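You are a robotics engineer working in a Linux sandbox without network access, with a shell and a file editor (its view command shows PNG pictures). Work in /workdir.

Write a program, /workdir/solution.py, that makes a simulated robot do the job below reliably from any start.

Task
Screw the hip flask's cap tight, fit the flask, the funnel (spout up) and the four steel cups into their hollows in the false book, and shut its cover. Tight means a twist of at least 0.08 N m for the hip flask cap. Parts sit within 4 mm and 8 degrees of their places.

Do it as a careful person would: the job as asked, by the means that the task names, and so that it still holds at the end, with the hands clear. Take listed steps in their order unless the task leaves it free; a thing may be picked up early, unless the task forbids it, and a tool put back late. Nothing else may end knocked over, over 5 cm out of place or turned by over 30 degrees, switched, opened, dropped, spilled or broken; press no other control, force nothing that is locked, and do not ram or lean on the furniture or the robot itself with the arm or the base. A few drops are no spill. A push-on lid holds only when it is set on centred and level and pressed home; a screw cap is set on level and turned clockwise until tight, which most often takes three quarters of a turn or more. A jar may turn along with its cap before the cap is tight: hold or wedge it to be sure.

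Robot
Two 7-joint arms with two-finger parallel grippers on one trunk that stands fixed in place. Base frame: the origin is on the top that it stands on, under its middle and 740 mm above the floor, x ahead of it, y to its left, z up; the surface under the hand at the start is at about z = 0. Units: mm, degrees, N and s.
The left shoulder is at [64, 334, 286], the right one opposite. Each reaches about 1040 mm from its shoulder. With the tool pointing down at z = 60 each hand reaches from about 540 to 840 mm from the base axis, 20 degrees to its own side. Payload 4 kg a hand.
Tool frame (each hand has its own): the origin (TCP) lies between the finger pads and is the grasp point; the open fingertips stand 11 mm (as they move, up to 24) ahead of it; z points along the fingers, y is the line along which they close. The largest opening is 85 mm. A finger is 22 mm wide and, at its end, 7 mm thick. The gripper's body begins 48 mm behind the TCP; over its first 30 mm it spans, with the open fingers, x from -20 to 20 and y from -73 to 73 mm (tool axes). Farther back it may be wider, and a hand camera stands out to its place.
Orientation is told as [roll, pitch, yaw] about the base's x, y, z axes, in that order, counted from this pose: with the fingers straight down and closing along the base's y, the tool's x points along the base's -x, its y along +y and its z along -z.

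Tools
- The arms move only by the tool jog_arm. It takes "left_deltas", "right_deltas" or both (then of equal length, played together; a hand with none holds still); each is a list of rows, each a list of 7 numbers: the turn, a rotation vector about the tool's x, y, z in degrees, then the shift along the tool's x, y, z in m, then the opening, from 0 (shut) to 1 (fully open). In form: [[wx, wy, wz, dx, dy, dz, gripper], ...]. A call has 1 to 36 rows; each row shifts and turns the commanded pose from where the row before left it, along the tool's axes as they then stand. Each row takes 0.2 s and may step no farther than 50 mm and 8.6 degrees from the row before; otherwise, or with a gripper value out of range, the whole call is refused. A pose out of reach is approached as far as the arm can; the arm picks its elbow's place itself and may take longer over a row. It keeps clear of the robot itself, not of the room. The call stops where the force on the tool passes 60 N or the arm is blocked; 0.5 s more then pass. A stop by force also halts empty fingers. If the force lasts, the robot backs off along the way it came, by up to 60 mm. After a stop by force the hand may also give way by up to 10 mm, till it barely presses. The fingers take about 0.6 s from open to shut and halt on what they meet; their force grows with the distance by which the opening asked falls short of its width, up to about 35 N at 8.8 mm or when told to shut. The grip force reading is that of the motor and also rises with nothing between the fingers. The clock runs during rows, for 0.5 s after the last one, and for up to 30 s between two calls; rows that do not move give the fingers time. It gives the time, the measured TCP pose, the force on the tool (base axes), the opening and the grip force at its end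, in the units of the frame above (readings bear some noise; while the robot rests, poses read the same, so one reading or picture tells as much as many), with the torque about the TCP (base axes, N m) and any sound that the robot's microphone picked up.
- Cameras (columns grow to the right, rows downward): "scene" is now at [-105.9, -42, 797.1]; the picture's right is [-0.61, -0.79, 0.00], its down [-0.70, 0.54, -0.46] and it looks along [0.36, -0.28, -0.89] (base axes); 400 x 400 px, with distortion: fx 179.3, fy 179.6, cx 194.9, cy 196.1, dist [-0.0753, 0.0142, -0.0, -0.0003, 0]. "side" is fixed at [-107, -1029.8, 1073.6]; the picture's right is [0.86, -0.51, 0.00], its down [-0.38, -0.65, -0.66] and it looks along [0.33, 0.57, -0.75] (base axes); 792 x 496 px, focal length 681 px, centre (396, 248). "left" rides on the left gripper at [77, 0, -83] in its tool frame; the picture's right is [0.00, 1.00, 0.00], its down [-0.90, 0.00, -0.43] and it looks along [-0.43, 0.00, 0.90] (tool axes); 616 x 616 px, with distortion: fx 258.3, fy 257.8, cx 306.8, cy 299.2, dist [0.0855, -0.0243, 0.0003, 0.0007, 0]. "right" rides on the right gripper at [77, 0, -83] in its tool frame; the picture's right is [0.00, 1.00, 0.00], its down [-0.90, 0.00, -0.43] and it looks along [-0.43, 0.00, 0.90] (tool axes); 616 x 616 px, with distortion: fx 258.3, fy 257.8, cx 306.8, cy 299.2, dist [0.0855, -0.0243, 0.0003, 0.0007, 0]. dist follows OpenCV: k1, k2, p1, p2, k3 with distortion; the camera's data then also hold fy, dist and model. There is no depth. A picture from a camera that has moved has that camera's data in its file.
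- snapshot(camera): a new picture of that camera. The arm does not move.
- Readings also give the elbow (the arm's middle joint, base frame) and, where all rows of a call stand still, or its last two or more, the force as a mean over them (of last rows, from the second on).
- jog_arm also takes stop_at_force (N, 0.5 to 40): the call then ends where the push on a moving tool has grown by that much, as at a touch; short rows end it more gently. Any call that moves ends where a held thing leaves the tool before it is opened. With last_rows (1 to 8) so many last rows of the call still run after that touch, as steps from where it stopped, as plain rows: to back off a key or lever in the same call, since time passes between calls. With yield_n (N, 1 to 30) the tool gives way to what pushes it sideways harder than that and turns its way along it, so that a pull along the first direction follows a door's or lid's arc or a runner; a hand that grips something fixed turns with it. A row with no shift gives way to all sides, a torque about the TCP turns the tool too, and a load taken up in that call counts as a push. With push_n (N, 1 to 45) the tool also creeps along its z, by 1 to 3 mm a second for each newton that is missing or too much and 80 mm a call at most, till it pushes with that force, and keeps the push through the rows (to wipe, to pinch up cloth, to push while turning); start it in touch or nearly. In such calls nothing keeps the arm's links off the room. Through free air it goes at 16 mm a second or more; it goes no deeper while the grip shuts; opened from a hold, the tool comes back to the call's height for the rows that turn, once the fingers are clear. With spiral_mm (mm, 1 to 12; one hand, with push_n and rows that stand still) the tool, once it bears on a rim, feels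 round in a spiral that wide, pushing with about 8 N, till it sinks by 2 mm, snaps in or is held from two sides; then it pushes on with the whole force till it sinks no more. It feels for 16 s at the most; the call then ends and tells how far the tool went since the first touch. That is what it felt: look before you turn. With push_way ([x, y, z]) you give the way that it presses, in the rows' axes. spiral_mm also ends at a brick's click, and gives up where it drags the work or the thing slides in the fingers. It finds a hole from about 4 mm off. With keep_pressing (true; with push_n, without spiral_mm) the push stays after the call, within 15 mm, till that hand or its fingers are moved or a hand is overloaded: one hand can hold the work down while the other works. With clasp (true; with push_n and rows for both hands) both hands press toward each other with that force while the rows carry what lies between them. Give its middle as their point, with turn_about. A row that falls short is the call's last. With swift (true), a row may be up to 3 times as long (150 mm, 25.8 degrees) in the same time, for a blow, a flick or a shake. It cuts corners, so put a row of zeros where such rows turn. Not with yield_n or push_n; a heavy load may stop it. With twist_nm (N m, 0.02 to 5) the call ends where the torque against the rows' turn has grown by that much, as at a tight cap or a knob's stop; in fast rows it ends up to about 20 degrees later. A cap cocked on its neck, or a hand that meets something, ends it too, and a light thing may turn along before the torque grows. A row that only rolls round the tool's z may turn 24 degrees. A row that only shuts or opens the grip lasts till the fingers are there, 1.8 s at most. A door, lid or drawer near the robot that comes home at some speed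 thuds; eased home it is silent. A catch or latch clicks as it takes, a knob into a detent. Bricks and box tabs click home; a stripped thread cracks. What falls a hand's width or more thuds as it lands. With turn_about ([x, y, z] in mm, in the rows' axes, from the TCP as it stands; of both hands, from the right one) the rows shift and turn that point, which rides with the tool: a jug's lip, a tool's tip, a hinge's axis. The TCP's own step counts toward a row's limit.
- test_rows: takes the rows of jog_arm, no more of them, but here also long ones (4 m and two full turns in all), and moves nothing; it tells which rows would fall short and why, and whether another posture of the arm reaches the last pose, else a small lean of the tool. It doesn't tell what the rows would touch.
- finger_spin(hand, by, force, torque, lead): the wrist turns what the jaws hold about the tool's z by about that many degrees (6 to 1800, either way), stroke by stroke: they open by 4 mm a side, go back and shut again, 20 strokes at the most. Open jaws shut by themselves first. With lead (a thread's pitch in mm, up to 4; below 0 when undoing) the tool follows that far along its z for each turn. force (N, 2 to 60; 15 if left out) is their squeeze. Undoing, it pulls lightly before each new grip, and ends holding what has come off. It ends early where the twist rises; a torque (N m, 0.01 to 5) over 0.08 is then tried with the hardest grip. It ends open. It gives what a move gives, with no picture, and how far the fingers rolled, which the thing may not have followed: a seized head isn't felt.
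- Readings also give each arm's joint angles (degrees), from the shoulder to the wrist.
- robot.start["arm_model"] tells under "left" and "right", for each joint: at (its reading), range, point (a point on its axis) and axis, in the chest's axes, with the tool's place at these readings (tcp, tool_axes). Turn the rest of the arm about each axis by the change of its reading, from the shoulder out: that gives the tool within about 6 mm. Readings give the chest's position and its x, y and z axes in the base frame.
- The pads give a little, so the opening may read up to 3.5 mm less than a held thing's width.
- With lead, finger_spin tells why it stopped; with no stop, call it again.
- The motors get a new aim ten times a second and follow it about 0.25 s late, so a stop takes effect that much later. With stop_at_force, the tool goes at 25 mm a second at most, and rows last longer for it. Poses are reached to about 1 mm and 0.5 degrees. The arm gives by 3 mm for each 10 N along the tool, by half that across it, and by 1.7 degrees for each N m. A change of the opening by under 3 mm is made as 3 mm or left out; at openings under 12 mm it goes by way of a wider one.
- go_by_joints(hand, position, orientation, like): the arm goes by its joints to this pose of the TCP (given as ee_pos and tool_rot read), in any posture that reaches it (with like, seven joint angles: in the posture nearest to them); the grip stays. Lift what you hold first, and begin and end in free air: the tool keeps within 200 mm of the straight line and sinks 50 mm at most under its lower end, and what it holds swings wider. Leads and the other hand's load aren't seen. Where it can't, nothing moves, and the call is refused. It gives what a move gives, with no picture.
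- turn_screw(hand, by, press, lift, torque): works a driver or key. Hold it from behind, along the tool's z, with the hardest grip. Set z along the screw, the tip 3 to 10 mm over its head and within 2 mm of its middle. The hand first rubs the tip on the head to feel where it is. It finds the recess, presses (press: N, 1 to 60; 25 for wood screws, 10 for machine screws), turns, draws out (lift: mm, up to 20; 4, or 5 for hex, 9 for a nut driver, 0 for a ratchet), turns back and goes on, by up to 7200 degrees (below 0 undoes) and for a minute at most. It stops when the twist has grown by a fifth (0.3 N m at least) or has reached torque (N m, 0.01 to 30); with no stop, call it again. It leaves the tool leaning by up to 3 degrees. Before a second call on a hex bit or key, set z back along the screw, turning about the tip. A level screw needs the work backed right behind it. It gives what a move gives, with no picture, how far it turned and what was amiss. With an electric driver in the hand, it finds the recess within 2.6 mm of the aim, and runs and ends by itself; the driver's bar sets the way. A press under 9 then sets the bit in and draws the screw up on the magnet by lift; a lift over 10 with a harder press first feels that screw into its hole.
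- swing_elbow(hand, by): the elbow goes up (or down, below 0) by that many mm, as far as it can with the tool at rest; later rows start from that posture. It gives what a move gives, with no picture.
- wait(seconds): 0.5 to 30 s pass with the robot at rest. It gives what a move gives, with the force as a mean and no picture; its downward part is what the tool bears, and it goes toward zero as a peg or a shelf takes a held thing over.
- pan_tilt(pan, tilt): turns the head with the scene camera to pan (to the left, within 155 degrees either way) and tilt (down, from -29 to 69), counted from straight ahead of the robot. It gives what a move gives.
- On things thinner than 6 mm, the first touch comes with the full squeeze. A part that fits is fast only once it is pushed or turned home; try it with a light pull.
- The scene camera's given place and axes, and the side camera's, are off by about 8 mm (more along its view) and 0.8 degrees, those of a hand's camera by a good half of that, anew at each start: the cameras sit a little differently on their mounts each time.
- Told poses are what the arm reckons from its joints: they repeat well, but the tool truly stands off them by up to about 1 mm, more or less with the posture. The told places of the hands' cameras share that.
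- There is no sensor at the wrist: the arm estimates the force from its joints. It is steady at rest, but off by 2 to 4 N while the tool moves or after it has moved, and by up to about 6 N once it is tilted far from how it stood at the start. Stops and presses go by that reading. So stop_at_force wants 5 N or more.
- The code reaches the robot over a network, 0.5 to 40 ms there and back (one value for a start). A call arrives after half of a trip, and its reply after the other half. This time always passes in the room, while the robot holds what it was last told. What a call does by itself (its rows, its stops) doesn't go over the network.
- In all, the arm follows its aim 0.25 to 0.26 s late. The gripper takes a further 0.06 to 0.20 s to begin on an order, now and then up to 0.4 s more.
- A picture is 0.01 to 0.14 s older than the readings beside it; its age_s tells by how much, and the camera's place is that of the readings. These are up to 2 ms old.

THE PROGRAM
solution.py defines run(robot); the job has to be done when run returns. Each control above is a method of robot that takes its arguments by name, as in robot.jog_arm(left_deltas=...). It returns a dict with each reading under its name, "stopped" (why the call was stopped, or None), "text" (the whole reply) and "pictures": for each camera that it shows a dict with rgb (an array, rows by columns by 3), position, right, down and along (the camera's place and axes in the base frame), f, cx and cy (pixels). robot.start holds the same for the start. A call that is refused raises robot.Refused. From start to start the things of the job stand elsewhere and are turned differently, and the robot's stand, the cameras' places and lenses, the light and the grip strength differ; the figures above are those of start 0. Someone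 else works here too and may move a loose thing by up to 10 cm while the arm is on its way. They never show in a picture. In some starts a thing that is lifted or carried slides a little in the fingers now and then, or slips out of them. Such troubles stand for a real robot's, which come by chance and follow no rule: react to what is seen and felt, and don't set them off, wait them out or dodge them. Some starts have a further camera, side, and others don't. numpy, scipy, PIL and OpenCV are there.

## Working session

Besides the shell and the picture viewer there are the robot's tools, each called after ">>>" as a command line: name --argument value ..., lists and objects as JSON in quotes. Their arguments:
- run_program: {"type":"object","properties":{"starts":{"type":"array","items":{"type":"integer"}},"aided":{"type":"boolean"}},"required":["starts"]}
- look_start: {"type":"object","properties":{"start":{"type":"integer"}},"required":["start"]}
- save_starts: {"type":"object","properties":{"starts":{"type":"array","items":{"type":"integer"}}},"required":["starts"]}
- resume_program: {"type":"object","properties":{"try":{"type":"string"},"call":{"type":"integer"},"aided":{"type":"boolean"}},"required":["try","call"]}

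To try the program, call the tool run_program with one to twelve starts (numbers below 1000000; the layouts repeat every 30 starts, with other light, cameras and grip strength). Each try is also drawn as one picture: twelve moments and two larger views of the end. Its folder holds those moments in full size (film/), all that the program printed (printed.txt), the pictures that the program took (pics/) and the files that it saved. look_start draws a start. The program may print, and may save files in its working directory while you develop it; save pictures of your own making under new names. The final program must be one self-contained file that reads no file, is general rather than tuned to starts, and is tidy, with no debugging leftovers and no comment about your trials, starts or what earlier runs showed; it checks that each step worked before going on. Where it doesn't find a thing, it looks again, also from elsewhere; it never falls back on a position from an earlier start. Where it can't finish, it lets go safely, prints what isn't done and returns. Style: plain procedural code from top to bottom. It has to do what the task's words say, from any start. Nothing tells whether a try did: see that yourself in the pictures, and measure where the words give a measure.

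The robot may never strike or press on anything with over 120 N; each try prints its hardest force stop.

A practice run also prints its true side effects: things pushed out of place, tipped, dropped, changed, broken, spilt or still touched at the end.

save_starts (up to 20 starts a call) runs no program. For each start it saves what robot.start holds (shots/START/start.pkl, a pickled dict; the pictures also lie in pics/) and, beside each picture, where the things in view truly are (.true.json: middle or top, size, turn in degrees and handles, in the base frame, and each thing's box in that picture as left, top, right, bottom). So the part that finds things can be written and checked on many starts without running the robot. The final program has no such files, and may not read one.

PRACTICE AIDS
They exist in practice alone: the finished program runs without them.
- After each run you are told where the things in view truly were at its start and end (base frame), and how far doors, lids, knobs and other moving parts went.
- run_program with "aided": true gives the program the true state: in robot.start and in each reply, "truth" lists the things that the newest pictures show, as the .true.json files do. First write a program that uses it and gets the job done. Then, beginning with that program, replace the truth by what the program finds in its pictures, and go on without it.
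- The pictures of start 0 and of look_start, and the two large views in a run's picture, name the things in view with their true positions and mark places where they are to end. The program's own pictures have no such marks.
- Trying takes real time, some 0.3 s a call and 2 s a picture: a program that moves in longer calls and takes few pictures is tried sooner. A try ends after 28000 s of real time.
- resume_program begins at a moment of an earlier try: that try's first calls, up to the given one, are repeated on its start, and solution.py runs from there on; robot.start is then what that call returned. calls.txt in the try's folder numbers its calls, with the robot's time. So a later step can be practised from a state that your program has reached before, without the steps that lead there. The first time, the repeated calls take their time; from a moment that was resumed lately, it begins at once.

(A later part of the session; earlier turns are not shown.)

```bash
cd /workdir && cat src/30_cam.py src/40_book.py src/45_things.py
```

```text
# ---------------------------------------------------------------- pictures

def make_view(name, picture):
    """A picture with its camera, the bodies that may hide things in it, and the pixels that its own gripper takes up."""
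    rgb = np.asarray(picture["rgb"])
    axes = np.array([picture["right"], picture["down"], picture["along"]]).T
    view = Record(name=name, rgb=rgb, told=frame(picture["position"], Rotation.from_matrix(axes).as_matrix()),
                  focal=np.array([picture["f"], picture.get("fy", picture["f"])]),
                  centre=np.array([picture["cx"], picture["cy"]]), dist=picture.get("dist", np.zeros(5)),
                  blind=np.zeros(rgb.shape[:2], np.uint8), cover=W.cover, heeded=1.0, odd=None)
    view.screens = [body for hand in OTHER for body in arm_solids(hand)[:3 if hand == name else None]]
    view.screens += [body for body in stand_solids() if body.name != "head"] + book_solids()
    view.things = [body for thing in W.things for body in thing_solids(thing)]
    if name in OTHER:
        view.tool = tool_pose(name)
        spheres = hand_spheres(W.reading[name + "_width"])
        spheres = spheres[(spheres[:, 2] > -100) & (spheres[:, 0] < 30)]
        centres = apply(view.tool, spheres[:, :3])
        sizes = (spheres[:, 3] + 3) * view.focal[0] / np.maximum(apply(inverse(camera(view)), centres)[:, 2], 30)
        for pixel, size in zip(project(view, centres), sizes):
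            cv2.circle(view.blind, pixel.round().astype(int).tolist(), int(size), 1, -1)
        view.blind[int(project(view, apply(view.tool, (20, 0, -51)))[1]):] = 1
    return view


def snapshot(name):
    return make_view(name, W.robot.snapshot(camera=name)["pictures"][name])


@lru_cache(12)
def colours(view):
    """For each pixel, on a log scale: its brightness, its red over its blue and its red over its green."""
    return np.log(view.rgb.astype(np.float32) + 16) @ np.float32([[1 / 3, 1, 1], [1 / 3, 0, -1], [1 / 3, -1, 0]])


def camera(view):
    return view.told @ W.mount[view.name] if view.name in W.mount else view.told


def eye(view):
    return camera(view)[:3, 3]


def project(view, points, pose=None):
    pose = camera(view) if pose is None else pose
    local = (points - pose[:3, 3]) @ pose[:3, :3]
    depth = np.maximum(local[..., 2], 1.0)
    x, y = local[..., 0] / depth, local[..., 1] / depth
    k1, k2, p1, p2, k3 = view.dist
    r = np.minimum(x * x + y * y, 3.0)
    scale = 1 + r * (k1 + r * (k2 + r * k3)) + np.clip(2 * p1 * y + 2 * p2 * x, -0.1, 0.1)
    return np.stack([x * scale + p2 * r, y * scale + p1 * r], -1) * view.focal + view.centre


def sample(image, pixels):
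    """The image's values at the pixels, which may lie between the grid's points."""
    flat = np.clip(pixels, -9, 9999).reshape(-1, 2).astype(np.float32)
    sheet = np.pad(flat, ((0, 256 - len(flat) % 256), (0, 0))).reshape(-1, 256, 2)
    values = cv2.remap(image, sheet, None, cv2.INTER_LINEAR, borderMode=cv2.BORDER_REPLICATE)
    return values.reshape((-1,) + image.shape[2:])[:len(flat)].reshape(pixels.shape[:-1] + image.shape[2:])


def in_sight(view, points, bodies=(), margin=0.0):
    pixels = project(view, points)
    inside = np.all((pixels > 4) & (pixels < np.array(view.rgb.shape[1::-1]) - 5), -1) & (sample(view.blind, pixels) == 0)
    inside[inside] = ~hidden(eye(view), points[inside], bodies, margin)
    return inside


def grid_points(pose, x, y, pitch, z=0.0):
    """Points of a level plane in the pose's frame, indexed by x and then y."""
    across = np.meshgrid(np.arange(*x, pitch), np.arange(*y, pitch), [float(z)], indexing="ij")
    return apply(pose, np.stack(across, -1)[:, :, 0])


# ---------------------------------------------------------------- the table

def grain_heading(views):
    """The heading of the wood's grain under the cameras. It runs roughly along the table."""
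    votes = np.zeros(360)
    for view in views:
        points = grid_points(shift(*eye(view)[:2]), (-350, 350), (-350, 350), 2)
        shade = sample(colours(view), project(view, points))[..., 0]
        slope = ndimage.gaussian_filter(shade, 1, order=(1, 0)) + 1j * ndimage.gaussian_filter(shade, 1, order=(0, 1))
        streak = ndimage.gaussian_filter(-slope ** 2 / (np.abs(slope) ** 2 + 1e-6), 8)[in_sight(view, points)]
        votes += np.histogram(np.angle(streak, deg=True), 360, (-180, 180), weights=np.abs(streak) ** 2)[0]
    return (np.argmax(ndimage.gaussian_filter1d(votes, 4, mode="wrap")) - 179.5) / 2


def table_edge(views, heading, known, breadth):
    """How clearly, and how far out along a heading, the wood's warm colour ends beyond the places known to be on it."""
    pitch, start = 6, apply(turn("z", -heading), known)[:, 0].max() + 10
    points = grid_points(turn("z", heading), (start, start + 1100), breadth, pitch)
    scores = []
    for view in views:
        visible = in_sight(view, points, view.screens + book_solids())
        warmth = sample(colours(view), project(view, points))[..., 1]
        drop = np.ma.array(warmth[:-3] - warmth[3:], mask=~(visible[:-3] & visible[3:]))
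        scores.append(np.ma.median(drop, 1).filled(0) * np.minimum(drop.count(1) * pitch / 400, 1))
    score = np.max(scores, 0)
    first = np.argmax((score > 0.6 * score.max()) & (score == ndimage.maximum_filter1d(score, 7)))
    return score[first], start + (first + 1.5) * pitch if score.max() > 0.1 else start + 300


def find_table(views):
    """Find the end of the table on which the book lies, and fence off the wall and the table's other end.

    The table's frame has x along its length and y toward the far side, where the wall is.
    """
    feet = np.array(list(W.shoulder.values()))
    W.grain = grain_heading([view for view in views if view.name in OTHER])
    views = [view for view in views if view.name == "scene"]
    sides = {heading: [table_edge(views, heading + side, feet, (-800, 800)) for side in (-90, 90)]
             for heading in W.grain + np.arange(-8, 9)}
    heading = max(sides, key=lambda key: sides[key][0][0] + sides[key][1][0])
    (_, near), (_, far) = sides[heading]
    if near > far:
        heading, near, far = heading + 180, far, near
    corners = apply(W.book, [(x, y, 0) for x in (-90, 90) for y in (-122, 122)])
    W.table, W.table_y = turn("z", heading), (-near, far)
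    way = np.sign(apply(inverse(W.table), W.book[:3, 3])[0])
    end = table_edge(views, heading + 90 - 90 * way, corners, np.sort(way * np.array(W.table_y)))[1]
    start = min(end - WORK_LENGTH, -110)
    W.table_x, unseen = np.sort([way * start, way * end]), np.sort([way * (start - 110), way * -2000])
    W.walls = [block(W.table, (-3000, 3000), (far + 10, far + 900), (-700, 2000), name="wall"),
               block(W.table, unseen, (-near, far), (0, 290), name="unseen")]


def inland(points):
    """How far the points lie inside the edges of the table."""
    x, y = np.moveaxis(apply(inverse(W.table), points)[..., :2], -1, 0)
    return np.min([x - W.table_x[0], W.table_x[1] - x, y - W.table_y[0], W.table_y[1] - y], 0)


# ---------------------------------------------------------------- finding the book

def polygon_edge(corners, z, spacing):
    """Points along an anticlockwise outline, and the direction into it at each."""
    points, inward = [], []
    corners = np.c_[corners, np.full(len(corners), z)]
    for a, b in zip(corners, np.roll(corners, -1, 0)):
        side = np.linspace(a + 4 * unit(b - a), b - 4 * unit(b - a), int(length(b - a) / spacing) + 1)
        points += list(side)
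        inward += [np.cross(UP, unit(b - a))] * len(side)
    return np.array(points), np.array(inward)


def circle_edge(x, y, radius, z):
    inward = turn("z", np.arange(0, 360, 20))[:, :3, 0]
    return (x, y, z) - radius * inward, inward


def book_edges(viewer):
    """The book's clear edges as seen from a place in its frame: points, and the direction to their brighter side."""
    flask = np.array([(-30, -90.6), (30, -90.6), (30, 6.1), (12, 6.1), (12, 28.9), (-12, 28.9), (-12, 6.1), (-30, 6.1)]) - (29, 0)
    inner = [(-76.8, -109.8), (76.8, -109.8), (76.8, 109.8), (-76.8, 109.8)]
    edges = [(*polygon_edge([(-85, -119), (87, -119), (87, 119), (-85, 119)], WALL_TOP, 9), 1, 0),
             (*polygon_edge(inner, WALL_TOP, 9), -1, 0), (*polygon_edge(inner, INSERT_TOP, 9), -1, 1)]
    for z, radius, facing in ((INSERT_TOP, 16.2, -1), (LINING_TOP, 15.9, 1)):
        edges += [(*circle_edge(x, y, radius, z), 1, facing) for x, y in CUP_HOLLOWS]
        edges.append((*polygon_edge(flask, z, 6), 1, facing))
    found = []
    for points, inward, brighter, facing in edges:
        sight = unit(viewer - points)
        at_top = points + sight * (WALL_TOP - points[:, 2:]) / sight[:, 2:]
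        notch = (points[:, 0] < 20) & (np.abs(points[:, 1] + 42) < 23)
        keep = (facing * np.sum(sight * inward, 1) > 0.12) & np.all(np.abs(at_top[:, :2]) < (73, 106), 1) & ~notch
        found.append(np.c_[points, brighter * inward][keep | (facing == 0)])
    return np.hsplit(np.vstack(found), 2)


def spot_book(view):
    """The book's rough pose, from its pattern of dark insert and yellow hollows, and how well that matches."""
    pitch, span = 5, (-1000, 1001)
    points = grid_points(np.eye(4), (-300, 1001), span, pitch, INSERT_TOP)
    colour = sample(colours(view), project(view, points))
    warmth = np.where(in_sight(view, points), colour[..., 1], np.median(colours(view)[..., 1])).astype(np.float32)
    best = -1.0, None
    for yaw in range(0, 360, 6):
        x, y = np.moveaxis(grid_points(turn("z", -yaw), (-150, 151), (-150, 151), pitch)[..., :2], -1, 0)
        yellow = (np.abs(x + 29) < np.where(y < 6, 30, 12)) & (np.abs(y + 31) < 60)
        for hollow in CUP_HOLLOWS + [FUNNEL_HOLLOW]:
            yellow |= np.hypot(x - hollow[0], y - hollow[1]) < 16
        pattern = np.where(yellow, 1.5, np.where((np.abs(x) < 74) & (np.abs(y) < 107), -1.0, 0.0)).astype(np.float32)
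        match = cv2.matchTemplate(warmth, cv2.GaussianBlur(pattern, (0, 0), 0.8), cv2.TM_CCOEFF_NORMED)
        i, j = np.unravel_index(np.argmax(match), match.shape)
        if match[i, j] > best[0]:
            best = match[i, j], shift(*points[i + 30, j + 30, :2]) @ turn("z", yaw)
    return best


def edge_normals(view, points, along, toward):
    """Where points of an edge lie in the picture, and the direction across it there, to the side that toward names."""
    pixels = project(view, points)
    normals = unit((project(view, points + 0.1 * along) - pixels)[..., ::-1] * (1, -1))
    side = np.sum((project(view, points + 0.1 * toward) - pixels) * normals, -1, keepdims=True)
    return pixels, np.where(side < 0, -normals, normals)


def match_book_edges(view, book, reach):
    """Look up to reach pixels across each expected edge for the real one."""
    points, brighter = book_edges(apply(inverse(book), eye(view)))
    keep = in_sight(view, apply(book, points), [body for body in view.screens + view.things if body.name != "book"], 1.5)
    points, brighter = points[keep], brighter[keep] @ book[:3, :3].T
    pixels, normals = edge_normals(view, apply(book, points), np.cross(UP, brighter), brighter)
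    offsets = np.arange(-reach - 0.75, reach + 0.8, 0.125)
    green = cv2.GaussianBlur(view.rgb[..., 1].astype(np.float32), (0, 0), 0.6)
    profile = sample(green, pixels[:, None] + offsets[:, None] * normals[:, None])
    rise = ndimage.gaussian_filter1d(profile[:, 12:] - profile[:, :-12], 3, axis=1, mode="nearest")
    peak = np.argmax(rise, 1)
    found = (np.max(rise, 1) > 4) & (peak > 0) & (peak < rise.shape[1] - 1)
    return points[found], (pixels + offsets[peak + 6, None] * normals)[found], normals[found], len(points)


def fit_book(views, book, reaches=(16, 12, 10, 8, 6, 4, 3, 2, 2), calibrate=None):
    """Fit the book's pose to the pictures and, if a hand is named, how that hand's camera sits on its mount.

    Gives the pose, the number of edge points that agree with it and their share of those in sight.
    """
    spread = np.array([30, 30, 20] + ([4, 4, 12, 0.4, 0.4, 0.4] if calibrate else []))
    for reach in reaches:
        matches = [match_book_edges(view, book, reach) for view in views]
        mount = step_between(np.eye(4), W.mount[calibrate]) if calibrate else np.zeros(0)

        def misses(x):
            moved = book @ shift(*x[:2]) @ turn("z", x[2])
            return np.concatenate([
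                np.sum((project(view, apply(moved, points), view.told @ nudge(x[3:]) if view.name == calibrate else None)
                        - pixels) * normals, -1) for view, (points, pixels, normals, _) in zip(views, matches)])

        x = np.r_[0.0, 0.0, 0.0, mount]
        for _ in range(4):
            miss = misses(x)
            slope = np.stack([misses(x + 0.01 * axis) - miss for axis in np.eye(len(x))], 1) / 0.01
            weighted = slope.T / ((0.3 * reach) ** 2 + 2 * miss ** 2)
            x = x - np.linalg.solve(weighted @ slope + np.diag(spread ** -2.0), weighted @ miss + x / spread ** 2)
        agreeing = int(np.sum(np.abs(misses(x)) < 0.8))
        book = book @ shift(*x[:2]) @ turn("z", x[2])
        if calibrate:
            W.mount[calibrate] = nudge(x[3:])
    return book, agreeing, agreeing / max(sum(match[3] for match in matches), 1)


# ---------------------------------------------------------------- the things

def part(profile, core=(0.0, 0.0), lines=None):
    """A solid about the z axis: the rectangle of half sizes core, grown at each height of the profile by its radius.

    lines are the heights and radii at which an edge shows, if not those of the profile.
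    """
    return Record(profile=np.array(profile, float), core=np.array(core), lines=profile if lines is None else lines)


NECK_TOP, CAP_SEAT, CAP_HEIGHT, PITCH = 106.0, 95.8, 15.0, 2.0
FLASK_BODY = part([(0, 5), (94.4, 5)], (23.8, 4.8), [(0, 5), (15.8, 5), (77.6, 5), (94.4, 5)])
SHAPES = {
    "cup": [part([(0, 13.2), (37, 18.6)], lines=[(0, 13.2), (37, 17.6)])],
    "funnel": [part([(0, 19.2), (8.6, 19.2), (23.4, 4.4), (37.8, 4.4)], lines=[(0, 19.2), (8.6, 19.2), (23.4, 4.4), (37.8, 2.8)])],
    "cap": [part([(0, 9.2), (CAP_HEIGHT, 9.2)], lines=[(0, 7.4), (0, 9.2), (CAP_HEIGHT, 8.6)])],
    "flask": [FLASK_BODY, part([(94.4, 6.3), (NECK_TOP, 6.3)], lines=[(94.4, 6.3), (NECK_TOP, 6.3), (NECK_TOP, 4.8)])],
    "capped flask": [FLASK_BODY, part([(CAP_SEAT, 9.2), (CAP_SEAT + CAP_HEIGHT, 9.2)])],
}
PARTS = ["flask", "cap", "funnel"] + ["cup"] * 4

# The ways in which each thing can rest on a level top, with its middle over the origin. The first is upright.
MIDDLE = {"cup": 18.5, "funnel": 13.0, "cap": 7.5, "flask": 47.0, "capped flask": 47.0}
LEANS = {"cup": (0, 180, 82.5), "funnel": (0, 116.5), "cap": (0, 180, 90), "flask": (0, 90), "capped flask": (0, 90)}


def new_thing(kind, pose, views=(), hollow=None):
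    """While a thing is held, grip is the tool's pose in its frame, and first_grip what that was when the fingers shut.

    hollow is its pose in the book once it is packed.
    """
    return Record(kind=kind, pose=pose, views=list(views), grip=None, first_grip=None, slides=0, hollow=hollow)


def middle_of(thing):
    return apply(thing.pose, (0, 0, MIDDLE[thing.kind]))


def ring(core, radius, spacing):
    """Points round a rounded rectangle at z = 0, and the outward direction at each."""
    points, normals = [], []
    count = max(round(1.6 * radius / spacing), 1)
    for quarter in range(4):
        out = turn("z", 90 * (quarter + (np.arange(count) + 0.5) / count))[:, :3, 0]
        corner = np.sign(out[0]) * (*core, 0)
        side, back = turn("z", 90 * quarter)[:3, :2].T * [[1], [-1]]
        along = np.arange(spacing / 2, 2 * core[1 - quarter % 2], spacing)[:, None]
        points += [corner + radius * out, corner + radius * side + along * back]
        normals += [out, side + 0 * along]
    return np.vstack(points), np.vstack(normals)


def hull_points(kind):
    return np.vstack([ring(p.core, radius, 3.0)[0] + z * UP for p in SHAPES[kind] for z, radius in p.profile])


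def skin_points(kind, spacing):
    """Points all over a thing's sides."""
    rings = []
    for p in SHAPES[kind]:
        heights = np.linspace(p.profile[0, 0], p.profile[-1, 0], int(np.ptp(p.profile[:, 0]) / spacing) + 2)
        rings += [ring(p.core, np.interp(z, *p.profile.T), spacing)[0] + z * UP for z in heights]
    return np.vstack(rings)


def resting(kind, lean):
    pose = turn("x", lean) @ shift(z=-MIDDLE[kind])
    return shift(z=-apply(pose, hull_points(kind))[:, 2].min()) @ pose


def inside(kind, points):
    result = np.zeros(points.shape[:-1], bool)
    for p in SHAPES[kind]:
        radius = np.interp(points[..., 2], *p.profile.T, left=-1, right=-1)
        result |= length(np.maximum(np.abs(points[..., :2]) - p.core, 0)) < radius - 0.1
    return result


def thing_solids(thing, pose=None):
    bodies = []
    for p in SHAPES[thing.kind]:
        for (low, a), (high, b) in zip(p.profile, p.profile[1:]):
            radius = max(a, b) if abs(a - b) < 6 else (a + b) / 2
            bodies.append(solid((thing.pose if pose is None else pose) @ shift(z=(low + high) / 2),
                                (*(p.core + radius), (high - low) / 2), radius, "thing"))
    return bodies


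def thing_spheres(kind):
    """Small spheres along a thing's rims, as rows of x, y, z, radius."""
    rims = [ring(p.core, radius - 3, 11.0)[0] + np.clip(z, 4.5, p.profile[-1, 0] - 3) * UP
            for p in SHAPES[kind] for z, radius in p.profile]
    return np.pad(np.vstack(rims), ((0, 0), (0, 1)), constant_values=3.0)


def load_spheres(thing):
    """A held thing's spheres in the tool frame."""
    spheres = thing_spheres(thing.kind)
    return np.c_[apply(inverse(thing.grip), spheres[:, :3]), spheres[:, 3]]


def outline(kind, viewer, spacing=3.5):
    """The edges of a thing that show from a place in its frame: points, and the edge's direction at each."""
    points, along = [], []
    for p in SHAPES[kind]:
        gap = spacing * (2 if p.core.any() else 0.6 if kind == "cap" else 1)
        for z, radius in p.lines:
            around, out = ring(p.core, radius, gap)
            points.append(around + z * UP)
            along.append(np.cross(UP, out))
        out = turn("z", np.arange(1.5, 360, 3))[:, :3, 0]
        rims = [np.sign(out) * (*p.core, 0) + radius * out + z * UP for z, radius in p.profile]
        for low, high in zip(rims, rims[1:]):
            facing = np.sum(np.cross(np.cross(UP, out), high - low) * (viewer - low), 1) > 0
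            for i in np.flatnonzero(facing != np.roll(facing, 1)):
                shares = np.arange(gap / 2, length(high[i] - low[i]), gap)[:, None]
                points.append(low[i] + shares * unit(high[i] - low[i]))
                along.append(unit(high[i] - low[i]) + 0 * shares)
    points, along = np.vstack(points), np.vstack(along)
    on_the_way = points + unit(viewer - points) * np.array([1, 2.5, 5, 9, 14, 20, 28, 40])[:, None, None]
    shows = ~inside(kind, on_the_way).any(0)
    if kind == "cup" and length(viewer) < 170 and viewer[2] > 45:
        # From close by, the cup's floor shows through its mouth.
        floor, out = ring((0, 0), 11.9, spacing)
        at_mouth = floor + (viewer - floor) * 35.5 / (viewer[2] - 1.5)
        points, along = np.vstack([points, floor + 1.5 * UP]), np.vstack([along, np.cross(UP, out)])
        shows = np.r_[shows, length(at_mouth[:, :2]) < 16.5]
    return points[shows], along[shows]
```

```bash
cd /workdir && cat src/60_look.py src/55_fallen.py
```

```text
# ---------------------------------------------------------------- looking about

def go_to_best(hand, joints, costs, what):
    """Travel to the cheapest of the postures to which there is a way."""
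    for patient, index in product((False, True), np.argsort(costs)[:min(np.isfinite(costs).sum(), 12)]):
        if try_travel(hand, joints[index], patient):
            return index
    raise Trouble(f"the {hand} hand cannot get {what}")


def posture_costs(hand, poses, berth=20.0):
    """The joints for poses in free air and the cost of going there, which is infinite where the arm cannot be."""
    joints, costs = solve(hand, poses), np.full(len(poses), np.inf)
    able = in_range(joints)
    if able.any():
        load = None if W.held[hand] is None else load_spheres(W.held[hand])
        room = clearance(hand, joints[able], W.reading[hand + "_width"], obstacles(hand), load)
        costs[able] = np.where(room > berth, effort(joints_now(hand), joints[able]) + strain(joints[able]), np.inf)
    return joints, costs


def hovering(hand, radii, heights, yaws):
    """Poses all round an arm's foot, with the tool pointing down."""
    heading, radius, height, yaw = combinations(np.arange(-150, 151, 15), radii, heights, yaws)
    return shift(*W.shoulder[hand][:2]) @ turn("z", heading) @ shift(radius, 0, height) @ hand_down(yaw)


def is_parked(hand):
    return W.parked[hand] is W.aim[hand]


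def park(hand):
    """Draw an arm in and turn it away from the work."""
    if is_parked(hand):
        return
    poses = hovering(hand, (185, 310), (340,), (-90, 0, 90))
    joints, costs = posture_costs(hand, poses)
    places = np.hstack([apply(poses, [(0, 0, 0), CAMERA_PLACE]), elbow_frame(hand, joints)[:, None, :3, 3]])[..., :2]
    away = np.min([length(places - place) for place in (W.book[:2, 3], W.shoulder[OTHER[hand]][:2] / 2)], 0).clip(0, 450)
    go_to_best(hand, joints, costs - away[:, :2].min(1) / 25 - away[:, 2] / 50, "out of the way")
    W.parked[hand] = W.aim[hand]


def measure_book(view):
    """The book's pose by one picture, with the number and share of the edge points that agree. It is sought ever farther off."""
    fit = fit_book([view], W.book, (5, 3, 2))
    if fit[2] < 0.7:
        fit = max(fit, fit_book([view], W.book), key=lambda fit: fit[1])
    if fit[2] < 0.4:
        fit = max(fit, fit_book([view], spot_book(view)[1]), key=lambda fit: fit[1])
    return fit


def note_book(book):
    """Note the book's pose. If it has moved, what is packed has gone along and the earlier pictures of it are void."""
    if W.book is not None and length(step_between(W.book, book)) >= 1.5:
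        W.book_views = []
    W.book = book
    for thing in W.things:
        if thing.hollow is not None:
            thing.pose = book @ thing.hollow


def look(hand):
    """Take a picture with a hand's camera, and make sure by it that the book is where it was."""
    view = snapshot(hand)
    if hand in W.calibrated and W.cover > 80 and match_book_edges(view, W.book, 2)[3] > 110:
        book, count, share = measure_book(view)
        moved = length(step_between(W.book, book))
        if share > 0.5 and moved < 1.5 and count > 140 and len(W.book_views) < 14:
            W.book_views.append(view)
        elif share > 0.5 and moved >= (1.5 if count > 100 else 3):
            note_book(book)
            if moved > 10:
                raise Trouble("the book has been moved")
    return view


def look_at(hand, point, distance, unlike=(), apart=28.0, face=UP):
    """Take a picture of a point on a face, from another direction and with the hand turned otherwise than in the views unlike."""
    yaw, tilt, aside, scale = combinations(np.arange(0, 360, 20), (-40, -20, 0, 20, 40), (-0.45, 0, 0.45), (1, 1.3, 1.7))
    rays = unit(np.stack([np.full_like(aside, -0.43), aside, np.full_like(aside, 0.9)], -1))
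    poses = frame(point) @ hand_down(yaw, tilt) @ frame(-CAMERA_PLACE - (distance * scale)[:, None] * rays)
    joints, costs = posture_costs(hand, poses)
    eyes = apply(poses, CAMERA_PLACE)
    costs += 4 * scale + np.abs(aside) + np.abs(tilt) / 25 + np.maximum(angle_between(eyes - point, UP) - 45, 0) / 6
    costs += 60 * np.maximum(0.4 - unit(eyes - point) @ face, 0)
    for around in apply(pointing(point, face, (0.6, 0.8, 0.1)), [(0, 0, 0), (16, 0, 0), (-16, 0, 0), (0, 16, 0), (0, -16, 0)]):
        costs += 4 * hidden(eyes, around, [body for body in obstacles(hand) if body.name != "unseen"])
    for view in unlike:
        costs += np.maximum(apart - angle_between(eyes - point, eye(view) - point), 0) / 3
        costs += np.maximum(2.5 * apart - angle_between(poses[:, :3, 1], view.tool[:3, 1]), 0) / 12
        costs += np.maximum(distance / 2 - length(poses[:, :3, 3] - view.tool[:3, 3]), 0) / 15
    go_to_best(hand, joints, costs, "a view")
    return look(hand)


def find_book(views):
    """The book's pose, found afresh in whichever picture shows it best, or None."""
    (match, book), view = max(((spot_book(view), view) for view in views), key=lambda found: found[0][0])
    if match < 0.55:
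        return None
    return fit_book([view], book)[0] if view.name in OTHER else book


def calibrate(hand):
    """Measure the book's pose and the camera's seat on the hand together, from pictures with the hand turned."""
    for _ in range(3):
        views = []
        for _ in range(3):
            views.append(look_at(hand, apply(W.book, (0, 0, 25)), 270, views))
        for depth in (0, 20, -20):
            W.mount[hand] = shift(z=depth)
            book = find_book(views)
            book = fit_book(views, W.book if book is None else book, calibrate=hand)[0]
            if min(fit_book([view], book, (2,))[2] for view in views) > 0.65:
                note_book(book)
                W.book_views += views
                W.calibrated.add(hand)
                return refit_camera(hand)
        W.mount[hand] = np.eye(4)
        book = find_book([views[-1], snapshot("scene")])
        if book is not None:
            note_book(book)
    raise Trouble(f"the {hand} camera's pictures of the book do not agree")


def refit_camera(hand):
    if sum(view.name == hand for view in W.book_views) >= 3:
        W.book = fit_book(W.book_views, W.book, (6, 4, 3, 2, 2), hand)[0]


def use(hand):
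    """Make a hand the one at work."""
    if W.held[OTHER[hand]] is None:
        park(OTHER[hand])
    if hand not in W.calibrated:
        calibrate(hand)


def nearest_hand():
    return min(OTHER, key=lambda hand: length(W.shoulder[hand] - W.book[:3, 3]))


def change_cost(hand):
    """About how many seconds it takes to make a hand the one at work."""
    return 8.0 * (not is_parked(OTHER[hand])) + 8.0 * (hand not in W.calibrated)


def covered(pose, cells, bodies):
    """Which cells of the table a hand's camera sees well from each of the tool poses."""
    eyes = apply(pose, [CAMERA_PLACE])
    x, y, z = np.moveaxis(apply(inverse(pose @ frame(CAMERA_PLACE) @ turn("y", -25.5)), cells), -1, 0)
    good = (np.abs(y) < 1.0 * z) & (x < 0.95 * z) & (x > -0.08 * z) & (length(cells - eyes) < 520)
    return good & (angle_between(eyes - cells, UP) < 52) & ~hidden(eyes, cells, bodies)


def survey(hand, cells, views, least_gain):
    """Add pictures to the views till the cells of the table have been seen from two places, as far as it pays."""
    poses = hovering(hand, (240, 380, 520, 640), (230,), np.arange(0, 360, 45))
    sees = covered(poses, cells, book_solids() + stand_solids() + arm_solids(OTHER[hand]))
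    for _ in range(10):
        wanted = np.maximum(2 - sum((covered(view.tool, cells, view.screens) for view in views), np.zeros(len(cells))), 0)
        gain = sees @ wanted
        for view in views:
            gain[(length(apply(poses, CAMERA_PLACE) - eye(view)) < 100) & (view.cover == W.cover)] = 0
        joints, costs = posture_costs(hand, poses)
        costs = np.where(gain >= least_gain, (costs + 3) / np.maximum(gain, 1), np.inf)
        if np.isinf(costs).all():
            return
        go_to_best(hand, joints, costs, "a view of the table")
        views.append(look(hand))


def close_views(hand, place, count, distance=170):
    views = []
    for _ in range(count):
        views.append(look_at(hand, place, distance, views, apart=45))
    return views


def find_things(hand, views, dismissed, least):
    """Add the missing things that the views show. What is doubtful or not upright is first looked at from close by."""
    places, doubtful = odd_places(views)[:30], []
    every = [(kind, lean) for kind in sorted(set(W.parts)) for lean in LEANS[kind]]
    for choices in ([(kind, 0) for kind in ("cup", "funnel", "cap")], [(kind, lean) for kind, lean in every if "flask" in kind],
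                    [(kind, lean) for kind, lean in every if "flask" not in kind and lean]):
        for place in places:
            if not explained(place) and any(kind in missing() for kind, _ in choices):
                thing, score = identify(place, views, choices)
                if score > least - 0.05 and thing.kind in missing():
                    plain = thing.kind != "cap" and (thing.pose[2, 2] > 0.9 or "flask" in thing.kind)
                    if plain and score > 0.55 and len(thing.views) > 1:
                        W.things.append(thing)
                    else:
                        doubtful.append((score, thing))
    for score, thing in sorted(doubtful, key=lambda found: -found[0]):
        place = middle_of(thing)
        if thing.kind in missing() and not explained(place * (1, 1, 0), 4) and all(length(place - other) > 20 for other in dismissed):
            dismissed.append(place)
            thing, score = identify(place * (1, 1, 0), close_views(hand, place, 1 if score > 0.6 else 2) + views, every)
            if score > least and thing.kind in missing():
                W.things.append(thing)
                if thing.kind == "cap":
                    ends = [unit(side * thing.pose[:3, 2] - 0.35 * UP) for side in (1, -1) if abs(thing.pose[2, 2]) < 0.5]
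                    set_right_way_round(thing, thing.views + [look_at(hand, middle_of(thing), 170, face=end) for end in ends])


def search_fallen(hand, views):
    """Look for missing things that lie in the book, lean on it or on one another, or lie on the open cover."""
    supports = book_solids()[:4] + [body for thing in W.things for body in thing_solids(thing)]
    odd = [place for place in odd_places(views)[:12]
           if not explained(place) and min(distance_to(body, place) for body in supports) < 95]
    areas = [list(product((-38, 42), (-76, 0, 76), (25,)))] + [[apply(inverse(W.book), place + 20 * UP)] for place in odd[:2]]
    if W.cover > 120:
        areas.append(list(product((-205, -125), (-76, 0, 76), (95,))))
    for places in areas:
        if missing():
            find_fallen(close_views(hand, apply(W.book, np.mean(places, 0)), 3, 220), places)


def find_missing(*kinds):
    """Search, if a thing of these kinds is missing or any has been lost: where it was seen last, all over, under the cover."""
    if not (set(kinds) & set(missing()) or W.clutter or W.last_seen):
        return
    hand, cells = nearest_hand(), table_cells()
    x, y, _ = apply(inverse(W.book), cells).T
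    under_cover = cells[(x < -100) & (x > -260) & (np.abs(y) < 130)]
    nearby = cells[np.min([length((cells - place)[:, :2]) for place in W.last_seen] + [np.full(len(cells), np.inf)], 0) < 150]
    over_book = any(distance_to(block(W.book, (-250, 90), (-122, 122), (0, 999)), place) < 40 for place in W.last_seen)
    tallest = 115 if any("flask" in kind for kind in missing()) else 40
    W.clutter = [block(W.table, W.table_x, W.table_y, (0, tallest), name="unseen")]
    use(hand)
    views, dismissed = [view for view in W.book_views if not W.things], []
    for area, least_gain in ((nearby, 8), (cells, 60), (cells, 5), (under_cover, 3)):
        if missing() and len(area):
            if area is under_cover and W.cover > 100:
                swing_cover(COVER_UPRIGHT)
                use(hand)
                dismissed = []
            survey(hand, area, views, least_gain)
            refit_camera(hand)
            find_things(hand, views, dismissed, 0.4 if area is under_cover else 0.45)
            if area is under_cover or area is nearby and over_book:
                search_fallen(hand, views)
    W.clutter, W.last_seen = [], []


def table_cells(pitch=30, z=12.0):
    return grid_points(W.table, np.add(W.table_x, (20, -10)), np.add(W.table_y, (20, -10)), pitch, z).reshape(-1, 3)


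def find_workplace():
    """Find the book and the table, turning the head if need be."""
    views = [make_view(name, W.robot.start["pictures"][name]) for name in ("scene", "left", "right")]
    pan, tilt = W.reading["head pan, tilt"]
    for further in (45, -45, 90, -90, None):
        W.book = find_book(views)
        if W.book is not None:
            return find_table(views)
        if further is None:
            raise Trouble("the book is not to be seen")
        W.reading = W.robot.pan_tilt(pan=float(np.clip(pan + further, -150, 150)), tilt=tilt)
        views.append(snapshot("scene"))


# ---------------------------------------------------------------- finding things in the book

def hollows(kind):
    """The poses in the book's frame in which things of a kind are to lie."""
    poses = {"cup": [shift(x, y, HOLLOW_FLOOR) for x, y in CUP_HOLLOWS], "funnel": [shift(*FUNNEL_HOLLOW, HOLLOW_FLOOR)],
             "capped flask": [shift(*FLASK_HOLLOW, HOLLOW_FLOOR) @ turn("z", 180) @ resting("flask", 90)]}
    return poses.get(kind, [])


def empty_hollows(kind):
    filled = [thing.hollow[:3, 3] for thing in W.things if thing.hollow is not None]
    return [hollow for hollow in hollows(kind) if all(length(hollow[:3, 3] - place) > 20 for place in filled)]


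def has_its_colour(kind, pose, views, bodies):
    """Whether the pictures show steel or leather where the thing's middle would be, not yellow lining, paper or wood."""
    points = apply(pose, MIDDLE[kind] * UP) + np.stack(combinations(*[(-6, 0, 6)] * 3), -1)
    seen = np.vstack([sample(colours(view), project(view, points))[in_sight(view, points, bodies[view])] for view in views])
    return len(seen) > 0 and np.median(seen @ (0, 1, -1 if "flask" in kind else 0)) < 0.45


def sits_in_hollow(thing, views, least):
    """Whether the pictures show the thing well seated in its hollow."""
    seat = W.book @ thing.hollow
    axes = frame(apply(seat, MIDDLE[thing.kind] * UP))
    bodies, spread = screens_near(axes[:3, 3], views, [thing]), (1.1, 1.1, 1.7, 3.9, 3.9, 1.5 * ("flask" in thing.kind))
    pose, score = refine(thing.kind, seat, views, bodies, axes, spread, 0.006)
    off = length(apply(pose, MIDDLE[thing.kind] * UP) - axes[:3, 3])
    level = angle_between(pose[:3, 2], seat[:3, 2]) < 9.5
    return score > least and off < 5 and level and has_its_colour(thing.kind, pose, views, bodies)


def relief(place, reach):
    """The height of the book, its cover and the things, for each mm of the book's frame within reach of a place in it."""
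    corner = np.array([place[0] - reach, place[1] - reach, 0])
    x, y = np.mgrid[:2 * reach, :2 * reach] + corner[:2, None, None]
    sunk = (np.abs(x - FLASK_HOLLOW[0]) < np.where(y < 6, 30, 12)) & (np.abs(y + 31) < 60)
    for (a, b), radius in [(FUNNEL_HOLLOW, 20.4)] + [(hollow, 16.2) for hollow in CUP_HOLLOWS]:
        sunk |= np.hypot(x - a, y - b) < radius
    out, slope = HINGE[0] - x, np.radians(180 - W.cover)
    on_cover = (out > 0) & (out < COVER_WIDTH * np.cos(slope)) & (np.abs(y) < 122) & (W.cover > 120)
    height = np.select([sunk, (np.abs(x) < 78) & (np.abs(y) < 111), (np.abs(x + 2) < 89) & (np.abs(y) < 119), on_cover],
                       [HOLLOW_FLOOR, INSERT_TOP, WALL_TOP, HINGE[2] + 2.5 + out * np.tan(slope)])
    for thing in W.things:
        points = apply(inverse(W.book) @ thing.pose, skin_points(thing.kind, 1.0)) - corner
        points = points[np.all((points[:, :2] > 0) & (points[:, :2] < height.shape), 1) & (thing.grip is None)]
        np.maximum.at(height, tuple(points[:, :2].astype(int).T), points[:, 2])
    return height.astype(np.float32)


def attitudes(kind):
    """The ways in which a thing may lie on uneven ground, with its middle at the origin."""
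    if "flask" in kind:
        yaw, lean, roll = combinations(np.arange(0, 180, 10), (0, 54, 66, 78, 90, 102, 114, 126), (-28, -14, 0, 14, 28))
    else:
        yaw, lean, roll = np.array([(yaw, lean, 0) for lean in np.linspace(0, 180, 14) for yaw
                                    in np.linspace(0, 360, 1 + int(24 * np.sin(np.radians(lean))), endpoint=False)]).T
    return turn("z", yaw) @ turn("x", lean) @ turn("z", roll) @ shift(z=-MIDDLE[kind])


def rough_falls(kind, views, place, bodies):
    """For each attitude, the best (score, pose) of a thing that lies on whatever is there, near a place in the book's frame.

    A pose counts the less, the farther one of its halves is from bearing on anything.
    """
    height, skin = relief(place, 120), skin_points(kind, 7 if "flask" in kind else 4)
    x, y = combinations(*[np.arange(-42, 43, 3)] * 2)
    for attitude in attitudes(kind):
        points = apply(attitude, skin)
        i, j = (0.94 * points[:, :2] + 120).round().astype(int).T
        borne = height[i[:, None] + x, j[:, None] + y] - points[:, 2:].astype(np.float32)
        z = np.array([borne[points @ side > -4].max(0) for side in turn("z", np.arange(0, 360, 60))[:, :3, 0]])
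        places = apply(W.book, np.c_[x + place[0], y + place[1], z.max(0)])
        pose = frame(np.median(places, 0) + 15 * UP, (W.book @ attitude)[:3, :3]) @ shift(z=-MIDDLE[kind])
        shifts = frame(places - apply(pose, MIDDLE[kind] * UP))
        scores = agreement(edges_in_sight(kind, pose, views, bodies), shifts, 1.6)
        scores -= np.maximum(np.ptp(z, axis=0) - 6, 0) / 100
        yield scores.max(), shifts[np.argmax(scores)] @ pose


def without_known_edges(view):
    """A copy of a view in which the edges of the book and of the things that are known go unheeded."""
    keep = np.ones(view.blind.shape, np.float32)
    edges = [(W.book, points, np.cross(UP, brighter)) for points, brighter in [book_edges(apply(inverse(W.book), eye(view)))]]
    edges += [(thing.pose, *outline(thing.kind, apply(inverse(thing.pose), eye(view)))) for thing in W.things]
    for pose, points, along in edges:
        ends = project(view, apply(pose, points[:, None] + [[-4], [4]] * along[:, None]))
        cv2.polylines(keep, ends.clip(-999, 9999).round().astype(np.int32), False, 0, 3)
    return changed(view, heeded=keep)


def fit_fallen(kind, views, places):
    """The thing that best fits the pictures when it lies anyhow near one of the places in the book's frame, and its score."""
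    blanked = [without_known_edges(view) for view in views]
    bodies = {view: view.screens for view in views + blanked}
    rough = sorted((fit for place in places for fit in rough_falls(kind, blanked, place, bodies)), key=lambda fit: -fit[0])
    likely = [pose for _, pose in rough[:300] if has_its_colour(kind, pose, views, bodies)][:20]
    spread = (1.1, 1.1, 1.1, 3.9, 3.9, 3.9 * ("flask" in kind))
    fits = [refine(kind, pose, views, bodies, pose @ shift(z=MIDDLE[kind]), spread, 0.002) for pose in likely]
    pose, score = max(fits, key=lambda fit: fit[1], default=(rough[0][1], 0.0))
    thing = new_thing(kind, pose, views)
    set_right_way_round(thing, views)
    return thing, score


def find_fallen(views, places):
    """Add the missing things that the views show in their hollows, or lying askew near places in the book's frame."""
    for kind in missing():
        seated = [new_thing(kind, W.book @ hollow, hollow=hollow) for hollow in empty_hollows(kind)]
        found = [thing for thing in seated if sits_in_hollow(thing, views, 0.42)]
        if not found:
            thing, score = fit_fallen(kind, views, places)
            found = [thing] if score > (0.38 if "flask" in kind else 0.5) else []
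        W.things += found[:1]
```

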